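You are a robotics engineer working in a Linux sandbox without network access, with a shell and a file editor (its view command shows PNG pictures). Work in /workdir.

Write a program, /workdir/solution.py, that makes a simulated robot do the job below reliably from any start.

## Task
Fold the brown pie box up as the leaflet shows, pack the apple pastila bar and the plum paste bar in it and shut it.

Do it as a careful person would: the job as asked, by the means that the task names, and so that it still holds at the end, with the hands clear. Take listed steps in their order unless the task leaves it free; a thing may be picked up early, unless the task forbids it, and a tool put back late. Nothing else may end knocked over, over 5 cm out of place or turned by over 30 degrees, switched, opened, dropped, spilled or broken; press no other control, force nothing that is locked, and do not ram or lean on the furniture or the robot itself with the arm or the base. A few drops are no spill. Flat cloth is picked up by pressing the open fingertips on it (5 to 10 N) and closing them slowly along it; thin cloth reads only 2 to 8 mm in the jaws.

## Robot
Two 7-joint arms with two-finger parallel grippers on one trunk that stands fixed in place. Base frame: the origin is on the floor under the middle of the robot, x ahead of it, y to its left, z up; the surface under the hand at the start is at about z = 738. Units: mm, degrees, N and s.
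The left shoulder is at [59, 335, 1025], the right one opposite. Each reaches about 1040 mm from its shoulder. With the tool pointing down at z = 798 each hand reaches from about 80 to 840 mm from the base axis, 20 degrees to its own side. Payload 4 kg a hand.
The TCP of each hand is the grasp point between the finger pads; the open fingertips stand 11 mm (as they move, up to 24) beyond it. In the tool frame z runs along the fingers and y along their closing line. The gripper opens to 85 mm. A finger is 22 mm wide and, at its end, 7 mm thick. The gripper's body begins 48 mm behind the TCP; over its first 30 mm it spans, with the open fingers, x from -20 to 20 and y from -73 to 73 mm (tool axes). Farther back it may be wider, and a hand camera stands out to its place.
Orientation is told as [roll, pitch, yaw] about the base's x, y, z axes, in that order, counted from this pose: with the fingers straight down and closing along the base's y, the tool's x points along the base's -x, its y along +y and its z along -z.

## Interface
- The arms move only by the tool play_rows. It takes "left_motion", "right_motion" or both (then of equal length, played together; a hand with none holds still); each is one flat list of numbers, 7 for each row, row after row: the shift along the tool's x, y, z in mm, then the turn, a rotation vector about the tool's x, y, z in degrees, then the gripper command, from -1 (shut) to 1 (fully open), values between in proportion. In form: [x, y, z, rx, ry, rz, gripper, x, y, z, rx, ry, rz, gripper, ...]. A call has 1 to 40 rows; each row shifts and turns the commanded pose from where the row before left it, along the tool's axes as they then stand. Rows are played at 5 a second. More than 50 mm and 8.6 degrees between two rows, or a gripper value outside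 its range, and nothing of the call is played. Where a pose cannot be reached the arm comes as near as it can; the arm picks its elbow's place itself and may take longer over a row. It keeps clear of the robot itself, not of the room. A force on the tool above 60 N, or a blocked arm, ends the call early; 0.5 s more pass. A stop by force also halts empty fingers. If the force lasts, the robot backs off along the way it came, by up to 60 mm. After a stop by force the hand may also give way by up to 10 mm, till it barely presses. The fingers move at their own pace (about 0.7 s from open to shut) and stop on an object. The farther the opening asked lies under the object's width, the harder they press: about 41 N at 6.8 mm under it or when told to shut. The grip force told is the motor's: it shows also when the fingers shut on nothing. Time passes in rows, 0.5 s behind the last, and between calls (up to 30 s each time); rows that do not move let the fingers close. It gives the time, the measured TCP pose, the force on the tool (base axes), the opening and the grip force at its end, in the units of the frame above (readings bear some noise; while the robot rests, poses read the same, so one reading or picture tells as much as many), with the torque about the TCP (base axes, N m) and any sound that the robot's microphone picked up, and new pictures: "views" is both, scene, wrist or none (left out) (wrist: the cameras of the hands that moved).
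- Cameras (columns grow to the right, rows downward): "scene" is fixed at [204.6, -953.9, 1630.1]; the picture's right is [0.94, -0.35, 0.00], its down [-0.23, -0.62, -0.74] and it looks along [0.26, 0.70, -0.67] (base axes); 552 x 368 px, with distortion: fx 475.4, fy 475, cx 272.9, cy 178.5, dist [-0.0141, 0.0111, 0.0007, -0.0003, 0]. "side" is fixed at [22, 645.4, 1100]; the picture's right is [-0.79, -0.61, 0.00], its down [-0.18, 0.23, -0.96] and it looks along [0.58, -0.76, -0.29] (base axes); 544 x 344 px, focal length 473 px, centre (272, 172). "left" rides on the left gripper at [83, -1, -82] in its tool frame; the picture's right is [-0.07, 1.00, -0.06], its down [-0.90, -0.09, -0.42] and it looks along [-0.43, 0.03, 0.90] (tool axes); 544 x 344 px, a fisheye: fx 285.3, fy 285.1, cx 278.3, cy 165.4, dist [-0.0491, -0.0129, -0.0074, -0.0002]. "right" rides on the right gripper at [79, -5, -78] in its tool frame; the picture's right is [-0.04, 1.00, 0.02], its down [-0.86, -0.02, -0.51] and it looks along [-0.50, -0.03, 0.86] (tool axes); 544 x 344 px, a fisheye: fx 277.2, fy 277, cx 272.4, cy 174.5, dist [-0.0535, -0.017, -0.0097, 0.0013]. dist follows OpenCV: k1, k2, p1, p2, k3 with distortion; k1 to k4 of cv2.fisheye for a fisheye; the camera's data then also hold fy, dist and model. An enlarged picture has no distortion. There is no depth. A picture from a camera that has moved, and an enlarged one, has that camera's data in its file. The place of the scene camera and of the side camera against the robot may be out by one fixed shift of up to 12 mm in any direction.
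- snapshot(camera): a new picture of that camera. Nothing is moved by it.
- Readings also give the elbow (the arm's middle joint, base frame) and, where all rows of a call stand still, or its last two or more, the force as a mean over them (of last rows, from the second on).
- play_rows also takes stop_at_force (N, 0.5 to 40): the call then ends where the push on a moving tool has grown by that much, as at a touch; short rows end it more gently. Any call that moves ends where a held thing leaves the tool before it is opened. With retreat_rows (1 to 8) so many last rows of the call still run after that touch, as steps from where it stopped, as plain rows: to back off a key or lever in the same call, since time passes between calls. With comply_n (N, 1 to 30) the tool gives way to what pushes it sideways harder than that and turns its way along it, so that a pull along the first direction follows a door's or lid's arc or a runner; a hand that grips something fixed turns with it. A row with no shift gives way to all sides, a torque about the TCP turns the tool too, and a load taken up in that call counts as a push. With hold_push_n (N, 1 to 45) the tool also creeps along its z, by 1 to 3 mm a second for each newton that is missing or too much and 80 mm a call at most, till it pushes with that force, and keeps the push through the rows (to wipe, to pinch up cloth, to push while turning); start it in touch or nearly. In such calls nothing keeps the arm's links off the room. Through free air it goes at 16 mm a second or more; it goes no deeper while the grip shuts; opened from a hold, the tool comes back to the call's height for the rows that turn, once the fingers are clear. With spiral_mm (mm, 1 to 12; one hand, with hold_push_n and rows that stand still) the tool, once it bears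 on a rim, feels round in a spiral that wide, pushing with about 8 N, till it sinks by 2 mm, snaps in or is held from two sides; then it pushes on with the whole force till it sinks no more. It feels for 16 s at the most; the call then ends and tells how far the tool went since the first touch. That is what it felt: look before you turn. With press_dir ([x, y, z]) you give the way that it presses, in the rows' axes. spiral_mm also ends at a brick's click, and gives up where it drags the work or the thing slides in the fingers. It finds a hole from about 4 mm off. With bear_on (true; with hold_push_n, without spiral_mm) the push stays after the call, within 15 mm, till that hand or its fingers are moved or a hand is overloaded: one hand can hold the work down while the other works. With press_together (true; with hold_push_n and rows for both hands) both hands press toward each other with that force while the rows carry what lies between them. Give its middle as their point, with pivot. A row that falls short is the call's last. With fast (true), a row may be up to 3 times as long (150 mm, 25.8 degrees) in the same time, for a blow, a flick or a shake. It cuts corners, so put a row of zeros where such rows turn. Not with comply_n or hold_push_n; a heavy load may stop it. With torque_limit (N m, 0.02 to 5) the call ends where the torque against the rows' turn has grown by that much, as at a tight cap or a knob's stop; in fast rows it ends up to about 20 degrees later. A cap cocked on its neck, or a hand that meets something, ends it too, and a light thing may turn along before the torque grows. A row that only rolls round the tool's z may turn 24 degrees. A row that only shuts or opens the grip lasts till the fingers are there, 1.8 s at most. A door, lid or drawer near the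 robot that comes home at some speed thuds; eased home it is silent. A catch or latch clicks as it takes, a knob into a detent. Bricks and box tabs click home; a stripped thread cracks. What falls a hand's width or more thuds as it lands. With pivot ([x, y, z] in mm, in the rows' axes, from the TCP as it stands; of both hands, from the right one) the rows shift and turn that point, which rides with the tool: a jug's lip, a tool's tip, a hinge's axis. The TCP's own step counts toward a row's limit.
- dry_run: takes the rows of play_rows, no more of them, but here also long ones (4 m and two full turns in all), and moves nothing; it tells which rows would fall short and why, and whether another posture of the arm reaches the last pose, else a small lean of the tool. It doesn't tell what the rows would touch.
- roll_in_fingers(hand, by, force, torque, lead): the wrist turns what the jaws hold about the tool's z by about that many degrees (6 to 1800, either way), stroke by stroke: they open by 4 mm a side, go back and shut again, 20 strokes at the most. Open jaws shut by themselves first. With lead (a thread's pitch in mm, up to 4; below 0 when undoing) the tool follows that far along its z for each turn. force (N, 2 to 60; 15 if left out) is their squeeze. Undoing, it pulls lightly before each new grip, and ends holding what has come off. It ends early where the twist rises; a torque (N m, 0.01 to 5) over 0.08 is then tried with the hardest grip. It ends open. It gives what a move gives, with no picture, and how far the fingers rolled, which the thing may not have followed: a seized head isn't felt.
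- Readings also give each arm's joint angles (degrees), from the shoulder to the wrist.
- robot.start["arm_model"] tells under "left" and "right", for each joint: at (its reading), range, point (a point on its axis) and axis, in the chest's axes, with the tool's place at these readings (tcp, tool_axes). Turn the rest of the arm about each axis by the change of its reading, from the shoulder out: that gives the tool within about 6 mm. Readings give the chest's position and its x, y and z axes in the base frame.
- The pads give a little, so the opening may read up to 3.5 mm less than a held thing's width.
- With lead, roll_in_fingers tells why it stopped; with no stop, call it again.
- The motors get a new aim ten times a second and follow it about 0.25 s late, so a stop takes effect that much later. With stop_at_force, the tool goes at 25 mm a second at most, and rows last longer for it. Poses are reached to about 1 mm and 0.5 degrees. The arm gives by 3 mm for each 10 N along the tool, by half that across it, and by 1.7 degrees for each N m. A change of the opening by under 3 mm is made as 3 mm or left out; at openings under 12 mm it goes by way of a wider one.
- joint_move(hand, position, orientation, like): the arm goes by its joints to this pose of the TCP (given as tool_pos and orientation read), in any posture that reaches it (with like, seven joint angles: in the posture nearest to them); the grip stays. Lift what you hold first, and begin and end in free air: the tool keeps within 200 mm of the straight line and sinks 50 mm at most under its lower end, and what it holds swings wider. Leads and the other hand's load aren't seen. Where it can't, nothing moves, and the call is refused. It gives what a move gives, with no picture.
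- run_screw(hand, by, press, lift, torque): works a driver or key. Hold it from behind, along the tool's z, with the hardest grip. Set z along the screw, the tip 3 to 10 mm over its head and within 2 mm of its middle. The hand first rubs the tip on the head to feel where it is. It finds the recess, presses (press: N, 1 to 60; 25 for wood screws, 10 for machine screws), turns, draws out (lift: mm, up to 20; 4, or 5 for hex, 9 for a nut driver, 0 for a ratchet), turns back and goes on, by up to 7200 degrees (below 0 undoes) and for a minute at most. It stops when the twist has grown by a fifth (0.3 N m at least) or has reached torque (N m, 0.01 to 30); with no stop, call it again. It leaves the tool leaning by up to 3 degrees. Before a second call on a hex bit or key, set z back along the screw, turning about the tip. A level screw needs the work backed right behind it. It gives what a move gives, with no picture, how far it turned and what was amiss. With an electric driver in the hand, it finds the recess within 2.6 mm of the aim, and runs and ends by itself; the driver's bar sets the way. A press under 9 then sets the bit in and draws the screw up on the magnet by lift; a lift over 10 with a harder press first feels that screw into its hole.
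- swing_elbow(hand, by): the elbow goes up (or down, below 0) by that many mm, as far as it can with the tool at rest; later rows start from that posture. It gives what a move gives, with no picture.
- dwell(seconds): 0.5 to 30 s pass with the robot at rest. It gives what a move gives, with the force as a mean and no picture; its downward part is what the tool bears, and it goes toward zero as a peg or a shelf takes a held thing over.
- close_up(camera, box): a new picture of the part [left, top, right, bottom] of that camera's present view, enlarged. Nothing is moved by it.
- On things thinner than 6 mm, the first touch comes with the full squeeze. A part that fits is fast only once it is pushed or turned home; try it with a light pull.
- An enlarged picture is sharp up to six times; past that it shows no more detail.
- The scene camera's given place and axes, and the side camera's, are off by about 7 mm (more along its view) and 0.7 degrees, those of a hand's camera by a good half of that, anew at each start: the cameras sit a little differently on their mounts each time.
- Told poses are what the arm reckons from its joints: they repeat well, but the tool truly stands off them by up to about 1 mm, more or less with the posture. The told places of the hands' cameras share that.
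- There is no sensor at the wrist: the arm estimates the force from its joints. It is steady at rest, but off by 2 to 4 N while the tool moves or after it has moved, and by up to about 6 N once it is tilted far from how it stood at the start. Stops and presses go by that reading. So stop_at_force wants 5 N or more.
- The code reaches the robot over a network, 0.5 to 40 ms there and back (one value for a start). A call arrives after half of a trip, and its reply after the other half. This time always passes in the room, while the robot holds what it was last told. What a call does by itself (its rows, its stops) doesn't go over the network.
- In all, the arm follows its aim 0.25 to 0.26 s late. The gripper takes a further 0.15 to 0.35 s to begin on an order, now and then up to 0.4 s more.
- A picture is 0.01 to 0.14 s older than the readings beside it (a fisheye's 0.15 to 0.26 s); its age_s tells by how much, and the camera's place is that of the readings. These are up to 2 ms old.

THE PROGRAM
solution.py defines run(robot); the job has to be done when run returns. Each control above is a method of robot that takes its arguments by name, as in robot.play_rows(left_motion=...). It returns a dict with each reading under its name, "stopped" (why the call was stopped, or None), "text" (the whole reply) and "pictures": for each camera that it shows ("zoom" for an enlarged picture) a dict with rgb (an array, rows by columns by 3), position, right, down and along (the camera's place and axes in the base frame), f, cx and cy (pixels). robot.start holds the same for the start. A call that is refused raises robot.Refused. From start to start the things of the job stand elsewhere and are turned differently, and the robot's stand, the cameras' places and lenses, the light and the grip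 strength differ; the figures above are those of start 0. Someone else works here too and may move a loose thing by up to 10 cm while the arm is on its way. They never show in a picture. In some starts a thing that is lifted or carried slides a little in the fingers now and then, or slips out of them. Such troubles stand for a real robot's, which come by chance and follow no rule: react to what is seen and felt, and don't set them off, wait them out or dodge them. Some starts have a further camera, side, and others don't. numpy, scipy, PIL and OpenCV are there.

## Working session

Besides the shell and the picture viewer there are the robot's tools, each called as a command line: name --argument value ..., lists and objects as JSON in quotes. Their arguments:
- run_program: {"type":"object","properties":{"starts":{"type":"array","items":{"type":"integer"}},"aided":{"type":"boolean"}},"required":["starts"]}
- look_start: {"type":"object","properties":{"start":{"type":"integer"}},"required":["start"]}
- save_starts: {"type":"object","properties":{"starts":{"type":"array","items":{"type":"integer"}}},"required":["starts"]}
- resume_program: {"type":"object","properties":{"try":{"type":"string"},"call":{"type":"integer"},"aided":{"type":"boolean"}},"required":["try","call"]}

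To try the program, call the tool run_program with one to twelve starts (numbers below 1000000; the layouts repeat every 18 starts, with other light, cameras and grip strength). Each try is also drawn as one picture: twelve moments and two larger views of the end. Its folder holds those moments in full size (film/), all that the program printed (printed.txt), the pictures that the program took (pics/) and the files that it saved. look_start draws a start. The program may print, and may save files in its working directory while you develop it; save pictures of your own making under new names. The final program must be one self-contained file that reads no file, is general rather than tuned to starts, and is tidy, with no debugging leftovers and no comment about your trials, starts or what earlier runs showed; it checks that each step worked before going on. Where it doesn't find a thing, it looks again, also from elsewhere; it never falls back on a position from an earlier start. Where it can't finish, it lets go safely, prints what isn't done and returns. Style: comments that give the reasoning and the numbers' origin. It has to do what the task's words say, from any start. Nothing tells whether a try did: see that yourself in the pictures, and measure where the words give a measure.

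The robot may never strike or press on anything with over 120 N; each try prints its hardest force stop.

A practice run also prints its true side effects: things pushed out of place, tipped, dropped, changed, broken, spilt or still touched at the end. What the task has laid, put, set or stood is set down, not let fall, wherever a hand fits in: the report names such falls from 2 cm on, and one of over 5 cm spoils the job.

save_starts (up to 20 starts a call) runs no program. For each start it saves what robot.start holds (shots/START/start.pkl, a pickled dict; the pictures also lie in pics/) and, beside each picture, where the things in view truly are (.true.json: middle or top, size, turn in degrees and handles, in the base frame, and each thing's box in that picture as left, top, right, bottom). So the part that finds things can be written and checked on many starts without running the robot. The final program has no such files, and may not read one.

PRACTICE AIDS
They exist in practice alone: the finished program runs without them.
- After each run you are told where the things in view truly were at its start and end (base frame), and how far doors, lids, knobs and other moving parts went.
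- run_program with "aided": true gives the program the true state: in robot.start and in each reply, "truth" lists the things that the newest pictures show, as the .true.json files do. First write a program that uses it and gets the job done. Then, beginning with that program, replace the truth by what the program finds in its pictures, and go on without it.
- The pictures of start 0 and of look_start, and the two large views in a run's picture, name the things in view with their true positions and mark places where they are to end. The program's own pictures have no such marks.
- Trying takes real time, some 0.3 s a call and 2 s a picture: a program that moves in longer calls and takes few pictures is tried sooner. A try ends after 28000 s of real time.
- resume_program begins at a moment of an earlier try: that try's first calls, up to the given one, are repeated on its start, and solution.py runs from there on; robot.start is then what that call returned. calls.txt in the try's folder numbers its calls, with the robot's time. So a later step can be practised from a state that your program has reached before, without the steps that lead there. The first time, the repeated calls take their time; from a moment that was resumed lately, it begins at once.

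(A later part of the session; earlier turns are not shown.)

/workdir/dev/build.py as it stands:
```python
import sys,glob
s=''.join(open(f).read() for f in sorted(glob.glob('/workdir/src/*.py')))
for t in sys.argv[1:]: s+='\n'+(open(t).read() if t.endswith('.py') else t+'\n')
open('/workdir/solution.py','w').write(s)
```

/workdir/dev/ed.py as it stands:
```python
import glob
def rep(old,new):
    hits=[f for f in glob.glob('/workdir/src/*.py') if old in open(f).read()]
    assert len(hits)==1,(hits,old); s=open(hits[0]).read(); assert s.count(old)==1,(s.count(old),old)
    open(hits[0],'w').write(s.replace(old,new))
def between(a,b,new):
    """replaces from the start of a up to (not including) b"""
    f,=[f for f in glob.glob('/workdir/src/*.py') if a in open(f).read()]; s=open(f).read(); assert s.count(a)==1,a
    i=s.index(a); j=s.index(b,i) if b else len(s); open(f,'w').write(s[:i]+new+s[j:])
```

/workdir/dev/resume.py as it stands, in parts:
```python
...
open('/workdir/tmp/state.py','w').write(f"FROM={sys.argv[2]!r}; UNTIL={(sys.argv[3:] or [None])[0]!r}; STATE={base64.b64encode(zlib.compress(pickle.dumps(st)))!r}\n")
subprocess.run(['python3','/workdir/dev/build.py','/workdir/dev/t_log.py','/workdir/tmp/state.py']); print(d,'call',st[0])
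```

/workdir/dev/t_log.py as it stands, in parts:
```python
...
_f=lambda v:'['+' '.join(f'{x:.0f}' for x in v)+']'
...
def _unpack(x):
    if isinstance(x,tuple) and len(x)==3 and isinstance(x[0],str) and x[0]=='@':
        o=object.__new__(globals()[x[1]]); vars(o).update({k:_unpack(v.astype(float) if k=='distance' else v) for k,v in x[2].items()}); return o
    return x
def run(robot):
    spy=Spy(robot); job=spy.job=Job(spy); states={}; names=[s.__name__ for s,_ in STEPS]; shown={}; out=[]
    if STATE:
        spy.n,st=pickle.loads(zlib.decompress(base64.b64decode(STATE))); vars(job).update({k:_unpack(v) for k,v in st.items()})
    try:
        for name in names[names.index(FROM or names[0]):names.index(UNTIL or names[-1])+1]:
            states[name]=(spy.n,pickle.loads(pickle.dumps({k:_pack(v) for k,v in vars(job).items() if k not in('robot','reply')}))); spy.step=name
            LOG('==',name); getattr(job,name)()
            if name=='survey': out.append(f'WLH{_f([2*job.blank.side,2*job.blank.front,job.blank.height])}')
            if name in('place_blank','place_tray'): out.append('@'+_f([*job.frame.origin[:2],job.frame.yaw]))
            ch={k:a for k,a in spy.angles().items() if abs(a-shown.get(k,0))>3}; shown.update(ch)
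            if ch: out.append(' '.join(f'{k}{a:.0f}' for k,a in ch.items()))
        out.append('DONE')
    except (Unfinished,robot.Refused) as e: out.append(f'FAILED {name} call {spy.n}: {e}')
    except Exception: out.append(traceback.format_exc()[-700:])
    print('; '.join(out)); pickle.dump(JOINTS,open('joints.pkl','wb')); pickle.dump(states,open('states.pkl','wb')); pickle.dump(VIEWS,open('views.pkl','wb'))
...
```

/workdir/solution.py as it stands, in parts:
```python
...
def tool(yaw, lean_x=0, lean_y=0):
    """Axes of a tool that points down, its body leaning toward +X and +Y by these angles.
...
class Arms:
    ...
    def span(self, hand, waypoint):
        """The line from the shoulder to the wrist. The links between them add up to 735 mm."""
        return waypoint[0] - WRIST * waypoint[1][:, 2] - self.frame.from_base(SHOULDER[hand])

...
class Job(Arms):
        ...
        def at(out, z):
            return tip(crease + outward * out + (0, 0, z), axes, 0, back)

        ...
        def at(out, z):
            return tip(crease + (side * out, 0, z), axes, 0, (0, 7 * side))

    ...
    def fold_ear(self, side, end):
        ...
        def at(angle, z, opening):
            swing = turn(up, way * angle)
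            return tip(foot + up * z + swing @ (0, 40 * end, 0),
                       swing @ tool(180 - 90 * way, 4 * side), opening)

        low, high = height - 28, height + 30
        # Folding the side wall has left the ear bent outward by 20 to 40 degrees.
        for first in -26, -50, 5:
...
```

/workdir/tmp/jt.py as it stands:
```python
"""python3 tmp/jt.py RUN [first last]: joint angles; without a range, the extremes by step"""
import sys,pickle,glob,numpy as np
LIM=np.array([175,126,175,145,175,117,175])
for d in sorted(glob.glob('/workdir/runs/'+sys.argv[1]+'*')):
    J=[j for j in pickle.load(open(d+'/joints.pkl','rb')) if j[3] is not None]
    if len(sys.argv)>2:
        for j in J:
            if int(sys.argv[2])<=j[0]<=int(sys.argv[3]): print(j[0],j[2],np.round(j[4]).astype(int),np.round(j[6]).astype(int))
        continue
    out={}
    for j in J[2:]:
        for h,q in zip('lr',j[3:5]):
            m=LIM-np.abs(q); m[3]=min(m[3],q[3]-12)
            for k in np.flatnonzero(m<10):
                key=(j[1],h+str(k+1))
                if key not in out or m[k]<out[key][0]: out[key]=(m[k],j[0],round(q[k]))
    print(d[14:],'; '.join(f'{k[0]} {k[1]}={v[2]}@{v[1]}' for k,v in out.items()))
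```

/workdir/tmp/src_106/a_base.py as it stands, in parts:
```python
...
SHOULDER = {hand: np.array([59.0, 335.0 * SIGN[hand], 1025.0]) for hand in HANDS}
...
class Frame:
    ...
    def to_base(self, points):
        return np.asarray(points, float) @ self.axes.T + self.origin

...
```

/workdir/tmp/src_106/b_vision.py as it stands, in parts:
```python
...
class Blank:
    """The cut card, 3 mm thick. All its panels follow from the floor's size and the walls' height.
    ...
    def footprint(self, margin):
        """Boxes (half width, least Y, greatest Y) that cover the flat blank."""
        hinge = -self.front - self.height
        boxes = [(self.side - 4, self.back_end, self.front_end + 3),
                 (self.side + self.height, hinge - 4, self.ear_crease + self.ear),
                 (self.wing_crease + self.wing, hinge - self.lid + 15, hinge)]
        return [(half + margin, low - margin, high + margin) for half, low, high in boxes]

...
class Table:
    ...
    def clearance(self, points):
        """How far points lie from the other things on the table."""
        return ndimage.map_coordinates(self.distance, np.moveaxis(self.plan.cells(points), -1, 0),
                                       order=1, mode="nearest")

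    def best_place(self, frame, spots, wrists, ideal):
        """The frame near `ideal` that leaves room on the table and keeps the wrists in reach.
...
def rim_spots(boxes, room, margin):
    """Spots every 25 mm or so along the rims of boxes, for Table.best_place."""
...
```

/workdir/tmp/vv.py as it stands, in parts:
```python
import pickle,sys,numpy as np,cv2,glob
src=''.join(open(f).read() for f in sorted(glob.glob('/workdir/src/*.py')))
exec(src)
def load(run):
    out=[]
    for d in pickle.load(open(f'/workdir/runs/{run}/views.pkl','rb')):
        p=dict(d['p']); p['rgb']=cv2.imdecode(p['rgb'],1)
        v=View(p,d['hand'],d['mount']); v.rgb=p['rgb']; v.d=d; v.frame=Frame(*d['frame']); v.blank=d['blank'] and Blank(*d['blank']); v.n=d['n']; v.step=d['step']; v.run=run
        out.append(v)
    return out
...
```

```bash
cd /workdir && cat > tmp/place_ear.py <<'E'
import glob,pickle,sys
src=''.join(open(f).read() for f in sorted(glob.glob('/workdir/src/*.py')))+open('/workdir/dev/t_log.py').read()
exec(src)
seen={}
for f in sorted(glob.glob('/workdir/runs/*/states.pkl'),key=lambda f:int(f.split('/')[3].split('_')[0])):
    run,start=f.split('/')[3].split('_start')
    try: st=pickle.load(open(f,'rb'))
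    except Exception: continue
    if 'place_blank' not in st or int(run)<70: continue
    L=int(start)%18
    seen[(L,start if L==6 else '')]=(f,st['place_blank'][1])
for key,(f,st) in sorted(seen.items()):
    st={k:_unpack(v) for k,v in st.items()}; table,frame=st['table'],st['frame']; b=st['blank']; blank=Blank(2*b.side,2*b.front,b.height)
    outer=blank.side+blank.height+15
    spots = rim_spots(blank.footprint(0), 12, -25)
    fingers = [(outer, -22, 28, 0), (-outer, -22, 28, 8), (0, blank.front_end + 15, 28, 8)]
    wrists = [("right", blank.side + 55, blank.front + 35, 410), ("right", outer, -22, 433),
                  ("right", -outer, -22, 333), ("left", -70, blank.front, 400),
                  ("left", 20, blank.front_end + 145, 365)]
    ear=("right",-blank.side-43,-blank.front-30,352)
    o=f"{key[0]:2d} {f.split('/')[3]:18s}"
    try:
      for w in wrists,wrists+[ear]:
        g=table.best_place(frame,spots+fingers,w,(540,-210,-12))
        P=lambda s:g.to_base(np.array(s,float)[:,:3]*(1,1,0))
        sp=[np.linalg.norm(g.to_base(x[1:])-SHOULDER[x[0]]) for x in wrists+[ear]]
        o+=f" | {_f([*g.origin[:2],g.yaw])} rim {table.clearance(P(spots)).min():.0f} fing {table.clearance(P(fingers)).min():.0f} near {sp[2]:.0f} ear {sp[-1]:.0f} far {max(sp):.0f}"
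    except Exception as e: o+=' '+repr(e)[:60]
    print(o)
E
cd tmp && python3 place_ear.py
```

```text
 1 098_start109       | [571 -234 -10] rim 102 fing 111 near 391 ear 386 far 696 | [571 -234 -10] rim 102 fing 111 near 391 ear 386 far 696
 2 098_start38        | [563 -217 -10] rim 57 fing 69 near 377 ear 377 far 694 | [563 -217 -10] rim 57 fing 69 near 377 ear 377 far 694
 3 093_start111       | [548 -185 -18] rim 11 fing 91 near 389 ear 361 far 695 | [548 -185 -18] rim 11 fing 91 near 389 ear 361 far 695
 5 102_start131       | [578 -147 20] rim 5 fing 162 near 401 ear 442 far 721 | [578 -147 20] rim 5 fing 162 near 401 ear 442 far 721
 6 114_start24        | [449 -278 -26] rim 8 fing 25 near 272 ear 241 far 645 | [484 -283 -14] rim -5 fing 11 near 288 ear 289 far 651
 6 098_start42        | [448 -277 -26] rim 7 fing 24 near 272 ear 241 far 644 | [483 -277 -14] rim -5 fing 10 near 290 ear 289 far 647
 6 110_start913326    | [444 -277 -26] rim 8 fing 26 near 268 ear 236 far 640 | [454 -277 -16] rim 12 fing 13 near 264 ear 257 far 630
 8 114_start134       | [503 -263 -12] rim 13 fing 28 near 308 ear 308 far 653 | [503 -263 -12] rim 13 fing 28 near 308 ear 308 far 653
 9 098_start45        | [544 -215 -12] rim 39 fing 28 near 366 ear 353 far 683 | [544 -215 -12] rim 39 fing 28 near 366 ear 353 far 683
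10 098_start46        | [551 -212 -12] rim 19 fing 41 near 365 ear 356 far 692 | [551 -212 -12] rim 19 fing 41 near 365 ear 356 far 692
11 071_start47        | [520 -209 -10] rim 13 fing 32 near 339 ear 334 far 656 | [520 -209 -10] rim 13 fing 32 near 339 ear 334 far 656
12 071_start48        | [542 -208 -12] rim 20 fing 57 near 366 ear 349 far 687 | [542 -208 -12] rim 20 fing 57 near 366 ear 349 far 687
13 071_start49        | [540 -173 -10] rim 12 fing 59 near 375 ear 353 far 692 | [540 -173 -10] rim 12 fing 59 near 375 ear 353 far 692
14 071_start50        | [519 -206 -12] rim 12 fing 52 near 340 ear 329 far 658 | [519 -206 -12] rim 12 fing 52 near 340 ear 329 far 658
15 071_start51        | [504 -233 -12] rim 19 fing 28 near 327 ear 318 far 632 | [504 -233 -12] rim 19 fing 28 near 327 ear 318 far 632
17 071_start53        | [522 -149 -10] rim 11 fing 34 near 366 ear 345 far 686 | [522 -149 -10] rim 11 fing 34 near 366 ear 345 far 686
```

```bash
cd /workdir && python3 tmp/jt.py 110; grep -E "^(69|70|71|72) " runs/114_start24/log.txt | cut -c1-200; grep -n "fold_ear+1[456]" runs/110_start913326/log.txt | cut -c1-200 | sed -n 4,6p; cat runs/110_start913326/printed.txt; for f in runs/*/printed.txt; do s=${f#*_start}; s=${s%/*}; if [ $((s%18)) = 6 ]; then echo "$f: $(head -c 150 $f)"; fi; done; sed -n 449,462p solution.py
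```

```text
110_start913326 place_blank r4=142@19; fold_sides r4=142@29; fold_ears r4=145@65; crease_lid r6=110@135; square_wings r4=142@164
69 fold_ear+14 | r p[-100 -116 85] e[-0 0 0] F[0 -0 -1] g59.9/0 |
70 fold_ear+15 | r p[-96 -116 27] e[0 1 -0] F[0 -0 0] g59.9/0 |
71 fold_ear+16 | r p[-97 -117 26] e[-0 -0 -1] F[1 -2 -0] g3.2/19 | nbe=-26
72 fold_ear+23 | r p[-58 -43 29] e[1 3 -0] F[2 4 -1] g2.7/19 | ns=85 nbe=150
87:63 fold_ear+14 | r p[-100 -117 85] e[-0 -1 0] F[1 -0 -0] g59.8/0 |
88:64 fold_ear+15 | r p[-96 -116 27] e[1 -0 -0] F[0 -1 2] g59.8/0 |
89:65 fold_ear+16 | r p[-96 -116 27] e[0 0 0] F[1 -2 -1] g2.8/35 | nbe=-26
WLH[154 168 55]; @[446 -283 -23]; ns87 fs86 nfe-39 ffe-38 nbe-39 fbe-38; nfe87 ffe87 nbe88 fbe87; fw31 iw36; fw90 wt58 iw121; fs90 wt93 iw87; @[504 -221 -24]; nw56 fwg56 flap54; nw95 fwg95; DONE
runs/002_start6/printed.txt: ['Refused', 'start']
clock: 1.8
left_tool_pos: [538.1, 73.4, 1050.2]
left_orientation: [-0.1, 0.1, -0.1]
left_force: [1.9, 1.1, 1.8]
left_torque: [-0.
runs/004_start6/printed.txt: {'name': 'pie box leaflet', 'centre': [701.0, -343.0, 870.0], 'size': [420.0, 193.0, 265.0], 'yaw': -105.0, 'tilt': 0, 'foot_top_z': [737.0, 1003.0]}
runs/046_start6/printed.txt: 2.5
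runs/055_start6/printed.txt: WLH[153 167 54]; @[443 -281 -23]; ns87 fs87 nfe-39 ffe-38 nbe-39 fbe-38; nfe87 ffe87 nbe88 fbe87; fw31 wt32 iw5; fw90 wt70 iw110; wt95 iw86; @[494 -22
runs/056_start6/printed.txt: ns90 fs90 nfe90 ffe90 nbe88 fbe86 fw90 wt94 iw87 nw87 fwg81 flap54; FAILED raise_back call 178: an arm can't take a pose: right hand out of reach, app
runs/057_start6/printed.txt: gap 0.2; ns90 fs90 nfe90 ffe90 nbe87 fbe86 fw90 wt94 iw87 nw95 fwg94 flap54; bw39 lid6; bw88 lid94 flap86; DONE
runs/068_start42/printed.txt: gap 0.3; WLH[154 168 55]; @[449 -279 -25]; ns87 fs86 nfe-38 ffe-38 nbe-38 fbe-38; nfe87 ffe87 nbe88 fbe87; fw31 wt32 iw5; ns90 fs90 fw90 wt70 iw110; w
runs/071_start42/printed.txt: gap -0.4; WLH[154 168 55]; @[448 -279 -22]; ns86 fs86 nfe-39 ffe-38 nbe-38 fbe-38; nfe87 ffe87 nbe87 fbe87; fw31 wt33 iw3; ns90 fw90 wt70 iw110; fs90 
runs/072_start114/printed.txt: The box is folded, packed and shut.
runs/098_start42/printed.txt: gap -0.4; WLH[154 168 55]; @[450 -279 -22]; ns87 fs87 nfe-39 ffe-38 nbe-39 fbe-38; nfe88 ffe87 nbe88 fbe87; fw31 iw38; fw90 wt58 iw122; wt93 iw88; @[4
runs/101_start132/printed.txt: The right hand can't be lifted clear: an arm can't take a pose: right hand out of reach, approached as far as the arm can: row 2 (row 2: joint 6, 7 at
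runs/107_start150/printed.txt: The box is folded, packed and shut.
runs/108_start913326/printed.txt: Stopped: an arm can't take a pose: right hand out of reach, approached as far as the arm can: row 11 (row 11: joint 3, 7 at its end (1 is at the shoul
runs/109_start913326/printed.txt: 
runs/110_start913326/printed.txt: WLH[154 168 55]; @[446 -283 -23]; ns87 fs86 nfe-39 ffe-38 nbe-39 fbe-38; nfe87 ffe87 nbe88 fbe87; fw31 iw36; fw90 wt58 iw121; fs90 wt93 iw87; @[504 -2
runs/111_start913326/printed.txt: FAILED square_wings call 166: an arm can't take a pose: right hand out of reach, approached as far as the arm can: row 12 (row 12: joint 3, 7 at its e
runs/112_start913326/printed.txt: gap -2.0; ns90 fs90 nfe90 ffe90 nbe87 fbe88 fw90 wt93 iw88 nw56 fwg56 flap54; nw95 fwg95; bw40 lid7; bw88 lid92 flap87; DONE
runs/113_start913326/printed.txt: gap -1.3; ns90 fs90 nfe90 ffe90 nbe87 fbe87 fw90 wt92 iw89 nw96 fwg95 flap54; bw40 lid7; bw88 lid93 flap87; DONE
runs/114_start24/printed.txt: WLH[154 168 55]; @[449 -279 -25]; ns87 fs87 nfe-39 ffe-38 nbe-39 fbe-38; nfe87 ffe87 nbe87 fbe87; fw32 iw35; fw90 wt56 iw122; wt92 iw89; @[481 -232 -1
class Blank:
    """The cut card, 3 mm thick. All its panels follow from the floor's size and the walls' height.

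    The offsets are those of the cutting pattern, measured on pictures taken from above.
    """

    def __init__(self, width, length, height):
        self.side, self.front, self.height = width / 2, length / 2, height
        self.lid, self.flap = length - 11, height - 8
        self.wing_crease, self.wing = width / 2 - 4.5, height - 8.5
        self.ear_crease, self.ear = length / 2 - 3.5, 0.4 * width - 1.3
        self.front_end = length / 2 + 2 * height + 4
        self.back_end = -length / 2 - height - self.lid - self.flap
```

```bash
cd /workdir && PYTHONPATH=dev python3 - <<'E'
from ed import *
rep('''                       swing @ tool(180 - 90 * way, 4 * side), opening)

        low, high = height - 28, height + 30
''','''                       swing @ tool(180 - 90 * way, 4 * side, -end * lean), opening)

        low, high, lean = height - 28, height + 30, 0
        if np.linalg.norm(self.span("right", at(-26, low, 0))) < 265:
            lean = 4  # toward the crease: the wrist can't come within 245 mm of the shoulder
''')
E
python3 dev/build.py dev/t_log.py "UNTIL='lock_tabs'" && python3 -c "import ast;ast.parse(open('solution.py').read())"
```

```text
(no output)
```

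run_program --starts '[42]' --aided true

```text
start 42: the program ran to its end; ended at 469 s after 138 calls; force stops 0; side effects: pie box front is still touched; pie box inner is still touched; picture: runs/115_start42/film.png
truly, at the start (base frame, mm): brown pie box middle [443.0, -267.0, 739.0], turned 167.0 degrees; apple pastila bar middle [410.0, 18.0, 756.0], turned -79.0 degrees; brown pie box inside top [443.0, -269.0, 740.0], turned 167.0 degrees; plum paste bar middle [493.0, 55.0, 756.0], turned -77.0 degrees; brown pie box left lid wing middle [486.0, -502.0, 739.0], turned to 0.0 degrees (shut 90.0, open 0.0); sweets board middle [450.0, 27.0, 743.0], turned 3.0 degrees; brown pie box left back ear middle [521.0, -396.0, 739.0], turned to 0.0 degrees (shut 90.0, open 0.0); pie box leaflet middle [701.0, -343.0, 870.0], turned -105.0 degrees; brown pie box lid middle [396.0, -478.0, 739.0], turned to 0.0 degrees (shut 90.0, open 0.0); brown pie box back wall middle [419.0, -375.0, 739.0], turned to -0.0 degrees (shut 90.0, open 0.0); brown pie box lid flap middle [374.0, -576.0, 739.0], turned to 0.0 degrees (shut 90.0, open 0.0); brown pie box inner wall middle [481.0, -99.0, 739.0], turned to -0.0 degrees (shut 90.0, open 0.0); brown pie box wall top middle [474.0, -129.0, 739.0], turned to -0.0 degrees (shut 90.0, open 0.0); brown pie box left side middle [545.0, -289.0, 739.0], turned to -0.0 degrees (shut 90.0, open 0.0); brown pie box right lid wing middle [305.0, -461.0, 739.0], turned to 0.0 degrees (shut 90.0, open 0.0); brown pie box front wall middle [468.0, -159.0, 739.0], turned to -0.0 degrees (shut 90.0, open 0.0)
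truly, at the end (base frame, mm): brown pie box middle [447.0, -275.0, 739.0], turned 156.0 degrees; apple pastila bar middle [410.0, 18.0, 756.0], turned -79.0 degrees; brown pie box inside top [446.0, -277.0, 740.0], turned 156.0 degrees; plum paste bar middle [493.0, 55.0, 756.0], turned -77.0 degrees; brown pie box right front ear middle [436.0, -183.0, 766.0], turned to 89.6 degrees (shut 90.0, open 0.0); brown pie box wall top middle [479.0, -202.0, 793.0], turned to 91.8 degrees (shut 90.0, open 0.0); brown pie box front wall middle [481.0, -199.0, 766.0], turned to 89.6 degrees (shut 90.0, open 0.0); brown pie box inner wall middle [478.0, -205.0, 766.0], turned to 88.7 degrees (shut 90.0, open 0.0); brown pie box right side middle [377.0, -245.0, 766.0], turned to 89.6 degrees (shut 90.0, open 0.0); brown pie box left front ear middle [523.0, -221.0, 766.0], turned to 89.6 degrees (shut 90.0, open 0.0); brown pie box left back ear middle [458.0, -369.0, 766.0], turned to 86.8 degrees (shut 90.0, open 0.0); brown pie box left side middle [518.0, -306.0, 766.0], turned to 89.6 degrees (shut 90.0, open 0.0); brown pie box right back ear middle [371.0, -331.0, 766.0], turned to 87.4 degrees (shut 90.0, open 0.0); brown pie box back wall middle [403.0, -377.0, 739.0], turned to 0.1 degrees (shut 90.0, open 0.0); brown pie box lid middle [361.0, -474.0, 739.0], turned to -0.0 degrees (shut 90.0, open 0.0); sweets board middle [450.0, 27.0, 743.0], turned 3.0 degrees
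truly, parts that move: brown pie box left lid wing turns from 90 (shut) to 0 (open) degrees: 0 at the start, 0 to 0 on the way, 0 at the end; brown pie box left back ear turns from 90 (shut) to 0 (open) degrees: 0 at the start, -78.6 to 149.6 on the way, 86.8 at the end; brown pie box lid turns from 90 (shut) to 0 (open) degrees: 0 at the start, 0 to 0.2 on the way, -0 at the end; brown pie box back wall turns from 90 (shut) to 0 (open) degrees: -0 at the start, -0.2 to 0.1 on the way, 0.1 at the end; brown pie box lid flap turns from 90 (shut) to 0 (open) degrees: 0 at the start, 0 to 0 on the way, 0 at the end; brown pie box inner wall turns from 90 (shut) to 0 (open) degrees: -0 at the start, -0 to 131.4 on the way, 88.7 at the end; brown pie box wall top turns from 90 (shut) to 0 (open) degrees: -0 at the start, -0.2 to 93.2 on the way, 91.8 at the end; brown pie box left side turns from 90 (shut) to 0 (open) degrees: -0 at the start, -0 to 161.2 on the way, 89.6 at the end
WLH[153 168 54]; @[448 -279 -25]; ns87 fs87 nfe-39 ffe-38 nbe-39 fbe-38; nfe87 ffe87 nbe88 fbe87; fw30 iw38; fw90 wt58 iw121; wt92 iw89; DONE
```

```bash
cd /workdir && python3 tmp/jt.py 115; python3 tmp/jt.py 115 62 76; python3 dev/build.py && cp solution.py tmp/final_116.py && awk 'length>100' solution.py | wc -l; python3 -m pyflakes solution.py 2>&1 | head; diff tmp/final_106.py solution.py
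python3 -c "
for s in (31002,47888,560321,774411,90233,123467,808080,650003,219998,998877): print(s,s%18)"
```

```text
115_start42 place_blank r4=142@25; fold_sides r4=141@35; fold_ears r4=143@70
62 fold_ear+16 [-14  35  -1  99   0  50 106] [ 295 -395 1368]
63 fold_ear+17 [-14  41  -2 102   0  41 105] [ 327 -403 1342]
64 fold_ear+18 [-14  40  -2 102   0  41 105] [ 322 -403 1346]
65 fold_ear+25 [ 27  46  47 106 -43  52 -41] [ 337 -198 1313]
66 fold_ear+25 [ 15  39  31 112 -31  42  12] [ 319 -269 1351]
67 fold_ear+27 [ 15  39  31 112 -31  42  12] [ 319 -269 1351]
68 fold_ear+28 [ 17  33  35 109 -25  50   8] [ 282 -267 1377]
69 fold_ear+16 [ 58  31  78 140 -44  39 -86] [ 188 -147 1381]
70 fold_ear+17 [ 42  38  59 143 -66  31 -68] [ 261 -159 1353]
71 fold_ear+18 [ 43  37  60 143 -64  31 -69] [ 254 -159 1357]
72 fold_ear+25 [ 10  27   6 137 -18  10  49] [ 250 -301 1399]
73 fold_ear+25 [ 20  28  24 137 -42  12  19] [ 250 -266 1395]
74 fold_ear+27 [ 20  28  24 137 -43  12  19] [ 251 -267 1394]
75 fold_ear+28 [ 37  20  44 135 -27  26   5] [ 181 -248 1419]
76 press+3 [ 37  20  44 135 -27  26   5] [ 181 -248 1419]
0
python3.13: No module named pyflakes
780a781,793
>     def travel(self, hand, waypoint, step=35):
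>         """A move that ends above the work, with the shoulder the right way round.
> 
>         The shoulder may flip over where the upper arm passes the vertical. Its second joint then
>         reads below zero, and the third is left too near its end for the work.
>         """
>         self.move(hand, waypoint, step=step)
>         if self.reply[hand + "_joint angles"][1] < 0:
>             self.park(hand)
>             self.unwind(hand, self.commanded(hand))
>             self.swing_elbow(hand)
>             self.move(hand, waypoint)
> 
979c992
<                        swing @ tool(180 - 90 * way, 4 * side), opening)
---
>                        swing @ tool(180 - 90 * way, 4 * side, -end * lean), opening)
981c994,996
<         low, high = height - 28, height + 30
---
>         low, high, lean = height - 28, height + 30, 0
>         if np.linalg.norm(self.span("right", at(-26, low, 0))) < 265:
>             lean = 4  # toward the crease: the wrist can't come within 245 mm of the shoulder
1194c1209
<         self.move("right", tip((-110, blank.back_end - 35, 260), tool(180, 0, -62), 85))
---
>         self.travel("right", tip((-110, blank.back_end - 35, 260), tool(180, 0, -62), 85))
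1215c1230
<         self.move("right", self.flap_grip(1, 55, 24, 70), step=20)
---
>         self.travel("right", self.flap_grip(1, 55, 24, 70), step=20)
1232c1247
<         self.move("right", outer_finger(out + 26, 115))
---
>         self.travel("right", outer_finger(out + 26, 115))
1274,1275c1289,1290
<         self.move("right", tip((-40, blank.back_end - 10, 130), tool(180, -10, -35), 0),
<                   (position - (0.54 * blank.lid + blank.flap + 8) * axes[:, 2], axes, 0))
---
>         self.travel("right", tip((-40, blank.back_end - 10, 130), tool(180, -10, -35), 0))
>         self.move("right", (position - (0.54 * blank.lid + blank.flap + 8) * axes[:, 2], axes, 0))
31002 6
47888 8
560321 17
774411 15
90233 17
123467 5
808080 6
650003 5
219998 2
998877 3
```

run_program --starts '[31002,47888,560321,774411,90233,123467,808080,650003,219998,998877]'

```text
start 31002: the program ran to its end; ended at 811 s after 259 calls; force stops 0; side effects: none; picture: runs/116_start31002/film.png
truly, at the start (base frame, mm): brown pie box middle [443.0, -267.0, 739.0], turned 167.0 degrees; apple pastila bar middle [410.0, 18.0, 756.0], turned -79.0 degrees; brown pie box inside top [443.0, -269.0, 740.0], turned 167.0 degrees; plum paste bar middle [493.0, 55.0, 756.0], turned -77.0 degrees; sweets board middle [450.0, 27.0, 743.0], turned 3.0 degrees; brown pie box lid middle [396.0, -478.0, 739.0], turned to 0.0 degrees (shut 90.0, open 0.0); brown pie box left lid wing middle [486.0, -502.0, 739.0], turned to 0.0 degrees (shut 90.0, open 0.0); brown pie box back wall middle [419.0, -375.0, 739.0], turned to -0.0 degrees (shut 90.0, open 0.0); brown pie box left back ear middle [521.0, -396.0, 739.0], turned to 0.0 degrees (shut 90.0, open 0.0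); brown pie box right lid wing middle [305.0, -461.0, 739.0], turned to 0.0 degrees (shut 90.0, open 0.0); brown pie box lid flap middle [374.0, -576.0, 739.0], turned to 0.0 degrees (shut 90.0, open 0.0); brown pie box right back ear middle [318.0, -351.0, 739.0], turned to 0.0 degrees (shut 90.0, open 0.0); pie box leaflet middle [701.0, -343.0, 870.0], turned -105.0 degrees; brown pie box inner wall middle [481.0, -99.0, 739.0], turned to -0.0 degrees (shut 90.0, open 0.0); brown pie box left side middle [545.0, -289.0, 739.0], turned to -0.0 degrees (shut 90.0, open 0.0); brown pie box wall top middle [474.0, -129.0, 739.0], turned to -0.0 degrees (shut 90.0, open 0.0)
truly, at the end (base frame, mm): brown pie box middle [471.0, -231.0, 739.0], turned 166.0 degrees; apple pastila bar middle [481.0, -189.0, 751.0], turned -14.0 degrees; brown pie box inside top [470.0, -233.0, 740.0], turned 166.0 degrees; plum paste bar middle [466.0, -249.0, 751.0], turned -14.0 degrees; brown pie box back wall middle [450.0, -313.0, 766.0], turned to 87.8 degrees (shut 90.0, open 0.0); brown pie box left back ear middle [498.0, -320.0, 766.0], turned to 89.5 degrees (shut 90.0, open 0.0); brown pie box right back ear middle [405.0, -298.0, 766.0], turned to 89.5 degrees (shut 90.0, open 0.0); brown pie box lid middle [469.0, -238.0, 790.0], turned to 94.0 degrees (shut 90.0, open 0.0); brown pie box left lid wing middle [538.0, -252.0, 769.0], turned to 94.9 degrees (shut 90.0, open 0.0); pie box leaflet middle [701.0, -343.0, 870.0], turned -105.0 degrees; brown pie box left side middle [545.0, -249.0, 766.0], turned to 89.6 degrees (shut 90.0, open 0.0); brown pie box right lid wing middle [401.0, -218.0, 769.0], turned to 95.1 degrees (shut 90.0, open 0.0); brown pie box right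 side middle [396.0, -212.0, 766.0], turned to 89.6 degrees (shut 90.0, open 0.0); orange t-shirt middle [441.0, -793.0, 769.0], its own corners (two of the hem, then the upper outer ends) [[438.0, -872.0, 739.0], [436.0, -799.0, 739.0], [543.0, -753.0, 738.0], [359.0, -840.0, 738.0]], the middle of its top edge [471.0, -712.0, 742.0], 21% lying open; brown pie box wall top middle [490.0, -153.0, 793.0], turned to 89.4 degrees (shut 90.0, open 0.0); brown pie box lid flap middle [488.0, -161.0, 765.0], turned to 85.8 degrees (shut 90.0, open 0.0)
truly, parts that move: brown pie box lid turns from 90 (shut) to 0 (open) degrees: 0 at the start, -2.3 to 94 on the way, 94 at the end; brown pie box left lid wing turns from 90 (shut) to 0 (open) degrees: 0 at the start, 0 to 172 on the way, 94.9 at the end; brown pie box back wall turns from 90 (shut) to 0 (open) degrees: -0 at the start, -2.4 to 90.5 on the way, 87.8 at the end; brown pie box left back ear turns from 90 (shut) to 0 (open) degrees: 0 at the start, -78.7 to 149.7 on the way, 89.5 at the end; brown pie box right lid wing turns from 90 (shut) to 0 (open) degrees: 0 at the start, -0.7 to 172 on the way, 95.1 at the end; brown pie box lid flap turns from 90 (shut) to 0 (open) degrees: 0 at the start, -1.4 to 104.1 on the way, 85.8 at the end; brown pie box right back ear turns from 90 (shut) to 0 (open) degrees: 0 at the start, -78.9 to 150.7 on the way, 89.5 at the end; brown pie box inner wall turns from 90 (shut) to 0 (open) degrees: -0 at the start, -0 to 128.2 on the way, 89.8 at the end
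The box is folded, packed and shut.

start 47888: the program ran to its end; ended at 862 s after 278 calls; force stops 0; side effects: none; picture: runs/116_start47888/film.png
truly, at the start (base frame, mm): brown pie box middle [518.0, -302.0, 733.0], turned 167.0 degrees; apple pastila bar middle [575.0, 62.0, 751.0], turned 170.0 degrees; brown pie box inside top [517.0, -304.0, 734.0], turned 167.0 degrees; plum paste bar middle [577.0, -4.0, 751.0], turned -4.0 degrees; brown pie box back wall middle [495.0, -399.0, 733.0], turned to -0.0 degrees (shut 90.0, open 0.0); brown pie box left back ear middle [599.0, -422.0, 733.0], turned to 0.0 degrees (shut 90.0, open 0.0); brown pie box right back ear middle [392.0, -375.0, 733.0], turned to 0.0 degrees (shut 90.0, open 0.0); brown pie box lid middle [474.0, -491.0, 733.0], turned to 0.0 degrees (shut 90.0, open 0.0); brown pie box left side middle [621.0, -326.0, 733.0], turned to -0.0 degrees (shut 90.0, open 0.0); brown pie box right side middle [414.0, -278.0, 733.0], turned to -0.0 degrees (shut 90.0, open 0.0); brown pie box left lid wing middle [566.0, -515.0, 733.0], turned to 0.0 degrees (shut 90.0, open 0.0); brown pie box right lid wing middle [381.0, -472.0, 733.0], turned to 0.0 degrees (shut 90.0, open 0.0); brown pie box front wall middle [540.0, -206.0, 733.0], turned to -0.0 degrees (shut 90.0, open 0.0); sweets board middle [580.0, 48.0, 738.0], turned -100.0 degrees; brown pie box wall top middle [547.0, -177.0, 733.0], turned to -0.0 degrees (shut 90.0, open 0.0); brown pie box left front ear middle [644.0, -229.0, 733.0], turned to -0.0 degrees (shut 90.0, open 0.0)
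truly, at the end (base frame, mm): brown pie box middle [522.0, -205.0, 733.0], turned 165.0 degrees; apple pastila bar middle [531.0, -173.0, 745.0], turned 164.0 degrees; brown pie box inside top [522.0, -207.0, 734.0], turned 165.0 degrees; plum paste bar middle [516.0, -231.0, 745.0], turned -15.0 degrees; brown pie box back wall middle [504.0, -277.0, 759.0], turned to 87.6 degrees (shut 90.0, open 0.0); brown pie box right back ear middle [456.0, -260.0, 759.0], turned to 89.5 degrees (shut 90.0, open 0.0); brown pie box left back ear middle [554.0, -286.0, 759.0], turned to 89.5 degrees (shut 90.0, open 0.0); brown pie box lid middle [521.0, -212.0, 785.0], turned to 92.6 degrees (shut 90.0, open 0.0); orange t-shirt middle [529.0, -750.0, 763.0], its own corners (two of the hem, then the upper outer ends) [[526.0, -829.0, 733.0], [524.0, -757.0, 733.0], [631.0, -710.0, 732.0], [447.0, -798.0, 732.0]], the middle of its top edge [559.0, -669.0, 736.0], 21% lying open; brown pie box right lid wing middle [450.0, -191.0, 765.0], turned to 95.0 degrees (shut 90.0, open 0.0); brown pie box left lid wing middle [593.0, -228.0, 765.0], turned to 95.1 degrees (shut 90.0, open 0.0); brown pie box right side middle [445.0, -185.0, 759.0], turned to 89.7 degrees (shut 90.0, open 0.0); brown pie box left side middle [600.0, -226.0, 759.0], turned to 89.7 degrees (shut 90.0, open 0.0); brown pie box wall top middle [540.0, -138.0, 785.0], turned to 90.3 degrees (shut 90.0, open 0.0); brown pie box lid flap middle [538.0, -146.0, 763.0], turned to 87.1 degrees (shut 90.0, open 0.0); brown pie box inner wall middle [539.0, -142.0, 759.0], turned to 88.9 degrees (shut 90.0, open 0.0)
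truly, parts that move: brown pie box back wall turns from 90 (shut) to 0 (open) degrees: -0 at the start, -1.4 to 90.5 on the way, 87.6 at the end; brown pie box left back ear turns from 90 (shut) to 0 (open) degrees: 0 at the start, -78.7 to 150.2 on the way, 89.5 at the end; brown pie box right back ear turns from 90 (shut) to 0 (open) degrees: 0 at the start, -78.9 to 149.6 on the way, 89.5 at the end; brown pie box lid turns from 90 (shut) to 0 (open) degrees: 0 at the start, -4.1 to 92.6 on the way, 92.6 at the end; brown pie box left side turns from 90 (shut) to 0 (open) degrees: -0 at the start, -0 to 161.1 on the way, 89.7 at the end; brown pie box right side turns from 90 (shut) to 0 (open) degrees: -0 at the start, -0 to 161.6 on the way, 89.7 at the end; brown pie box left lid wing turns from 90 (shut) to 0 (open) degrees: 0 at the start, -0.3 to 172 on the way, 95.1 at the end; brown pie box right lid wing turns from 90 (shut) to 0 (open) degrees: 0 at the start, 0 to 172 on the way, 95 at the end
The box is folded, packed and shut.

start 560321: the program ran to its end; ended at 798 s after 253 calls; force stops 0; side effects: none; picture: runs/116_start560321/film.png
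truly, at the start (base frame, mm): brown pie box middle [511.0, -104.0, 745.0], turned 155.0 degrees; apple pastila bar middle [585.0, 302.0, 763.0], turned 95.0 degrees; brown pie box inside top [511.0, -106.0, 747.0], turned 155.0 degrees; plum paste bar middle [529.0, 240.0, 763.0], turned 95.0 degrees; brown pie box front wall middle [555.0, -8.0, 745.0], turned to -0.0 degrees (shut 90.0, open 0.0); brown pie box left side middle [612.0, -150.0, 745.0], turned to -0.0 degrees (shut 90.0, open 0.0); brown pie box wall top middle [569.0, 21.0, 745.0], turned to -0.0 degrees (shut 90.0, open 0.0); brown pie box back wall middle [467.0, -201.0, 745.0], turned to -0.0 degrees (shut 90.0, open 0.0); brown pie box left front ear middle [655.0, -55.0, 745.0], turned to -0.0 degrees (shut 90.0, open 0.0); brown pie box right side middle [411.0, -58.0, 745.0], turned to -0.0 degrees (shut 90.0, open 0.0); brown pie box left back ear middle [569.0, -244.0, 745.0], turned to 0.0 degrees (shut 90.0, open 0.0); brown pie box inner wall middle [582.0, 50.0, 745.0], turned to -0.0 degrees (shut 90.0, open 0.0); brown pie box right front ear middle [455.0, 37.0, 745.0], turned to -0.0 degrees (shut 90.0, open 0.0); brown pie box right back ear middle [368.0, -152.0, 745.0], turned to 0.0 degrees (shut 90.0, open 0.0); sweets board middle [556.0, 271.0, 750.0], turned -162.0 degrees; pie box leaflet middle [808.0, -87.0, 877.0], turned -89.0 degrees
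truly, at the end (base frame, mm): brown pie box middle [554.0, -127.0, 745.0], turned 167.0 degrees; apple pastila bar middle [563.0, -91.0, 757.0], turned 167.0 degrees; brown pie box inside top [553.0, -129.0, 747.0], turned 167.0 degrees; plum paste bar middle [549.0, -149.0, 757.0], turned 167.0 degrees; sweets board middle [556.0, 271.0, 750.0], turned -162.0 degrees; orange t-shirt middle [642.0, -574.0, 776.0], its own corners (two of the hem, then the upper outer ends) [[654.0, -652.0, 745.0], [639.0, -581.0, 745.0], [736.0, -516.0, 745.0], [571.0, -636.0, 745.0]], the middle of its top edge [657.0, -489.0, 749.0], 21% lying open; brown pie box back wall middle [536.0, -203.0, 774.0], turned to 87.9 degrees (shut 90.0, open 0.0); brown pie box right back ear middle [486.0, -188.0, 774.0], turned to 89.5 degrees (shut 90.0, open 0.0); brown pie box left back ear middle [588.0, -211.0, 774.0], turned to 89.5 degrees (shut 90.0, open 0.0); brown pie box lid middle [552.0, -134.0, 801.0], turned to 93.3 degrees (shut 90.0, open 0.0); brown pie box right lid wing middle [479.0, -114.0, 779.0], turned to 95.4 degrees (shut 90.0, open 0.0)
truly, parts that move: brown pie box front wall turns from 90 (shut) to 0 (open) degrees: -0 at the start, -0.7 to 90.6 on the way, 89.5 at the end; brown pie box left side turns from 90 (shut) to 0 (open) degrees: -0 at the start, -0 to 161.3 on the way, 89.7 at the end; brown pie box wall top turns from 90 (shut) to 0 (open) degrees: -0 at the start, -0.2 to 94.7 on the way, 89.7 at the end; brown pie box back wall turns from 90 (shut) to 0 (open) degrees: -0 at the start, -2 to 90.4 on the way, 87.9 at the end; brown pie box left front ear turns from 90 (shut) to 0 (open) degrees: -0 at the start, -78.6 to 150.5 on the way, 89.6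 at the end; brown pie box right side turns from 90 (shut) to 0 (open) degrees: -0 at the start, -0 to 161.8 on the way, 89.7 at the end; brown pie box left back ear turns from 90 (shut) to 0 (open) degrees: 0 at the start, -78.6 to 150.3 on the way, 89.5 at the end; brown pie box inner wall turns from 90 (shut) to 0 (open) degrees: -0 at the start, -0 to 129.5 on the way, 89.6 at the end
The box is folded, packed and shut.

start 774411: the program ran to its end; ended at 788 s after 251 calls; force stops 0; side effects: none; picture: runs/116_start774411/film.png
truly, at the start (base frame, mm): brown pie box middle [539.0, -218.0, 738.0], turned 171.0 degrees; apple pastila bar middle [565.0, 52.0, 756.0], turned -23.0 degrees; brown pie box inside top [539.0, -220.0, 739.0], turned 171.0 degrees; plum paste bar middle [605.0, 100.0, 756.0], turned -28.0 degrees; sweets board middle [578.0, 77.0, 742.0], turned -121.0 degrees; brown pie box inner wall middle [564.0, -62.0, 738.0], turned to -0.0 degrees (shut 90.0, open 0.0); brown pie box wall top middle [559.0, -91.0, 738.0], turned to -0.0 degrees (shut 90.0, open 0.0); brown pie box right back ear middle [427.0, -302.0, 738.0], turned to 0.0 degrees (shut 90.0, open 0.0); brown pie box back wall middle [524.0, -317.0, 738.0], turned to -0.0 degrees (shut 90.0, open 0.0); brown pie box right side middle [442.0, -203.0, 738.0], turned to -0.0 degrees (shut 90.0, open 0.0); brown pie box right front ear middle [458.0, -105.0, 738.0], turned to -0.0 degrees (shut 90.0, open 0.0); brown pie box front wall middle [555.0, -119.0, 738.0], turned to -0.0 degrees (shut 90.0, open 0.0); brown pie box right lid wing middle [422.0, -401.0, 738.0], turned to 0.0 degrees (shut 90.0, open 0.0); brown pie box lid middle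 [509.0, -411.0, 738.0], turned to 0.0 degrees (shut 90.0, open 0.0); brown pie box left back ear middle [621.0, -332.0, 738.0], turned to 0.0 degrees (shut 90.0, open 0.0); brown pie box left front ear middle [651.0, -135.0, 738.0], turned to -0.0 degrees (shut 90.0, open 0.0)
truly, at the end (base frame, mm): brown pie box middle [519.0, -178.0, 738.0], turned 168.0 degrees; apple pastila bar middle [527.0, -144.0, 750.0], turned -12.0 degrees; brown pie box inside top [519.0, -180.0, 739.0], turned 168.0 degrees; plum paste bar middle [514.0, -203.0, 750.0], turned -11.0 degrees; orange t-shirt middle [509.0, -710.0, 768.0], its own corners (two of the hem, then the upper outer ends) [[505.0, -789.0, 738.0], [504.0, -717.0, 738.0], [612.0, -671.0, 737.0], [427.0, -756.0, 737.0]], the middle of its top edge [540.0, -629.0, 741.0], 21% lying open; brown pie box back wall middle [504.0, -253.0, 764.0], turned to 87.6 degrees (shut 90.0, open 0.0); brown pie box right back ear middle [462.0, -239.0, 764.0], turned to 89.5 degrees (shut 90.0, open 0.0); brown pie box left back ear middle [547.0, -258.0, 764.0], turned to 89.5 degrees (shut 90.0, open 0.0); brown pie box lid middle [518.0, -185.0, 788.0], turned to 92.8 degrees (shut 90.0, open 0.0); brown pie box right lid wing middle [454.0, -169.0, 769.0], turned to 94.8 degrees (shut 90.0, open 0.0); pie box leaflet middle [755.0, -324.0, 869.0], turned -103.0 degrees; brown pie box right side middle [449.0, -163.0, 764.0], turned to 89.7 degrees (shut 90.0, open 0.0); brown pie box left lid wing middle [583.0, -196.0, 769.0], turned to 94.8 degrees (shut 90.0, open 0.0); brown pie box left side middle [590.0, -194.0, 764.0], turned to 89.7 degrees (shut 90.0, open 0.0); sweets board middle [578.0, 77.0, 742.0], turned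 -121.0 degrees
truly, parts that move: brown pie box inner wall turns from 90 (shut) to 0 (open) degrees: -0 at the start, -0 to 133 on the way, 88.3 at the end; brown pie box wall top turns from 90 (shut) to 0 (open) degrees: -0 at the start, -0.2 to 94.2 on the way, 90.9 at the end; brown pie box right back ear turns from 90 (shut) to 0 (open) degrees: 0 at the start, -78.9 to 150 on the way, 89.5 at the end; brown pie box back wall turns from 90 (shut) to 0 (open) degrees: -0 at the start, -1.6 to 90.5 on the way, 87.6 at the end; brown pie box right side turns from 90 (shut) to 0 (open) degrees: -0 at the start, -0 to 161.5 on the way, 89.7 at the end; brown pie box right front ear turns from 90 (shut) to 0 (open) degrees: -0 at the start, -78.9 to 149.5 on the way, 89.6 at the end; brown pie box front wall turns from 90 (shut) to 0 (open) degrees: -0 at the start, -0.4 to 90.5 on the way, 89.4 at the end; brown pie box right lid wing turns from 90 (shut) to 0 (open) degrees: 0 at the start, -0.5 to 172 on the way, 94.8 at the end
The box is folded, packed and shut.

start 90233: the program ran to its end; ended at 827 s after 260 calls; force stops 0; side effects: none; picture: runs/116_start90233/film.png
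truly, at the start (base frame, mm): brown pie box middle [511.0, -104.0, 745.0], turned 155.0 degrees; apple pastila bar middle [585.0, 302.0, 763.0], turned 95.0 degrees; brown pie box inside top [511.0, -106.0, 747.0], turned 155.0 degrees; plum paste bar middle [529.0, 240.0, 763.0], turned 95.0 degrees; sweets board middle [556.0, 271.0, 750.0], turned -162.0 degrees; brown pie box right side middle [411.0, -58.0, 745.0], turned to -0.0 degrees (shut 90.0, open 0.0); brown pie box back wall middle [467.0, -201.0, 745.0], turned to -0.0 degrees (shut 90.0, open 0.0); brown pie box right back ear middle [368.0, -152.0, 745.0], turned to 0.0 degrees (shut 90.0, open 0.0); brown pie box right front ear middle [455.0, 37.0, 745.0], turned to -0.0 degrees (shut 90.0, open 0.0); brown pie box inner wall middle [582.0, 50.0, 745.0], turned to -0.0 degrees (shut 90.0, open 0.0); brown pie box front wall middle [555.0, -8.0, 745.0], turned to -0.0 degrees (shut 90.0, open 0.0); brown pie box wall top middle [569.0, 21.0, 745.0], turned to -0.0 degrees (shut 90.0, open 0.0); brown pie box lid middle [425.0, -292.0, 745.0], turned to -0.0 degrees (shut 90.0, open 0.0); brown pie box right lid wing middle [334.0, -254.0, 745.0], turned to 0.0 degrees (shut 90.0, open 0.0); brown pie box left side middle [612.0, -150.0, 745.0], turned to -0.0 degrees (shut 90.0, open 0.0); brown pie box left back ear middle [569.0, -244.0, 745.0], turned to 0.0 degrees (shut 90.0, open 0.0)
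truly, at the end (base frame, mm): brown pie box middle [548.0, -125.0, 745.0], turned 168.0 degrees; apple pastila bar middle [558.0, -88.0, 757.0], turned 166.0 degrees; brown pie box inside top [548.0, -127.0, 747.0], turned 168.0 degrees; plum paste bar middle [542.0, -146.0, 757.0], turned 168.0 degrees; sweets board middle [556.0, 271.0, 750.0], turned -162.0 degrees; orange t-shirt middle [642.0, -574.0, 776.0], its own corners (two of the hem, then the upper outer ends) [[654.0, -652.0, 745.0], [639.0, -581.0, 745.0], [736.0, -516.0, 745.0], [571.0, -636.0, 745.0]], the middle of its top edge [657.0, -489.0, 749.0], 21% lying open; brown pie box back wall middle [531.0, -201.0, 774.0], turned to 87.9 degrees (shut 90.0, open 0.0); brown pie box right back ear middle [481.0, -186.0, 774.0], turned to 89.5 degrees (shut 90.0, open 0.0); brown pie box left back ear middle [584.0, -209.0, 774.0], turned to 89.5 degrees (shut 90.0, open 0.0); brown pie box lid middle [547.0, -132.0, 801.0], turned to 93.1 degrees (shut 90.0, open 0.0); brown pie box right lid wing middle [474.0, -113.0, 779.0], turned to 95.5 degrees (shut 90.0, open 0.0)
truly, parts that move: brown pie box right side turns from 90 (shut) to 0 (open) degrees: -0 at the start, -0 to 161.7 on the way, 89.6 at the end; brown pie box back wall turns from 90 (shut) to 0 (open) degrees: -0 at the start, -2 to 90.4 on the way, 87.9 at the end; brown pie box right back ear turns from 90 (shut) to 0 (open) degrees: 0 at the start, -78.9 to 150.2 on the way, 89.5 at the end; brown pie box right front ear turns from 90 (shut) to 0 (open) degrees: -0 at the start, -78.9 to 149.9 on the way, 89.6 at the end; brown pie box inner wall turns from 90 (shut) to 0 (open) degrees: -0 at the start, -0 to 127 on the way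, 90.3 at the end; brown pie box front wall turns from 90 (shut) to 0 (open) degrees: -0 at the start, -0.4 to 90.5 on the way, 89.5 at the end; brown pie box wall top turns from 90 (shut) to 0 (open) degrees: -0 at the start, -0.2 to 93 on the way, 89 at the end; brown pie box lid turns from 90 (shut) to 0 (open) degrees: -0 at the start, -1.4 to 93.1 on the way, 93.1 at the end
The box is folded, packed and shut.

start 123467: the program ran to its end; ended at 844 s after 266 calls; force stops 0; side effects: none; picture: runs/116_start123467/film.png
truly, at the start (base frame, mm): brown pie box middle [588.0, 8.0, 742.0], turned -131.0 degrees; apple pastila bar middle [655.0, 350.0, 760.0], turned -167.0 degrees; brown pie box inside top [589.0, 7.0, 743.0], turned -131.0 degrees; plum paste bar middle [593.0, 422.0, 760.0], turned 43.0 degrees; brown pie box right side middle [515.0, -76.0, 742.0], turned to -0.0 degrees (shut 90.0, open 0.0); brown pie box right back ear middle [589.0, -140.0, 742.0], turned to 0.0 degrees (shut 90.0, open 0.0); brown pie box right front ear middle [440.0, -10.0, 742.0], turned to -0.0 degrees (shut 90.0, open 0.0); brown pie box back wall middle [663.0, -57.0, 742.0], turned to -0.0 degrees (shut 90.0, open 0.0); sweets board middle [626.0, 372.0, 747.0], turned -47.0 degrees; brown pie box right lid wing middle [670.0, -197.0, 742.0], turned to 0.0 degrees (shut 90.0, open 0.0); brown pie box front wall middle [514.0, 73.0, 742.0], turned to -0.0 degrees (shut 90.0, open 0.0); brown pie box lid middle [733.0, -119.0, 742.0], turned to 0.0 degrees (shut 90.0, open 0.0); brown pie box wall top middle [491.0, 93.0, 742.0], turned to -0.0 degrees (shut 90.0, open 0.0); brown pie box inner wall middle [468.0, 113.0, 742.0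], turned to 0.0 degrees (shut 90.0, open 0.0); brown pie box left side middle [662.0, 92.0, 742.0], turned to -0.0 degrees (shut 90.0, open 0.0); brown pie box left back ear middle [735.0, 27.0, 742.0], turned to 0.0 degrees (shut 90.0, open 0.0)
truly, at the end (base frame, mm): brown pie box middle [610.0, -96.0, 742.0], turned 178.0 degrees; apple pastila bar middle [613.0, -63.0, 754.0], turned 176.0 degrees; brown pie box inside top [610.0, -97.0, 743.0], turned 178.0 degrees; plum paste bar middle [609.0, -123.0, 754.0], turned -2.0 degrees; sweets board middle [626.0, 372.0, 747.0], turned -47.0 degrees; orange t-shirt middle [745.0, -522.0, 772.0], its own corners (two of the hem, then the upper outer ends) [[758.0, -600.0, 742.0], [742.0, -530.0, 742.0], [837.0, -462.0, 741.0], [675.0, -585.0, 741.0]], the middle of its top edge [758.0, -437.0, 745.0], 21% lying open; brown pie box right back ear middle [553.0, -162.0, 769.0], turned to 89.5 degrees (shut 90.0, open 0.0); brown pie box back wall middle [608.0, -168.0, 769.0], turned to 87.7 degrees (shut 90.0, open 0.0)
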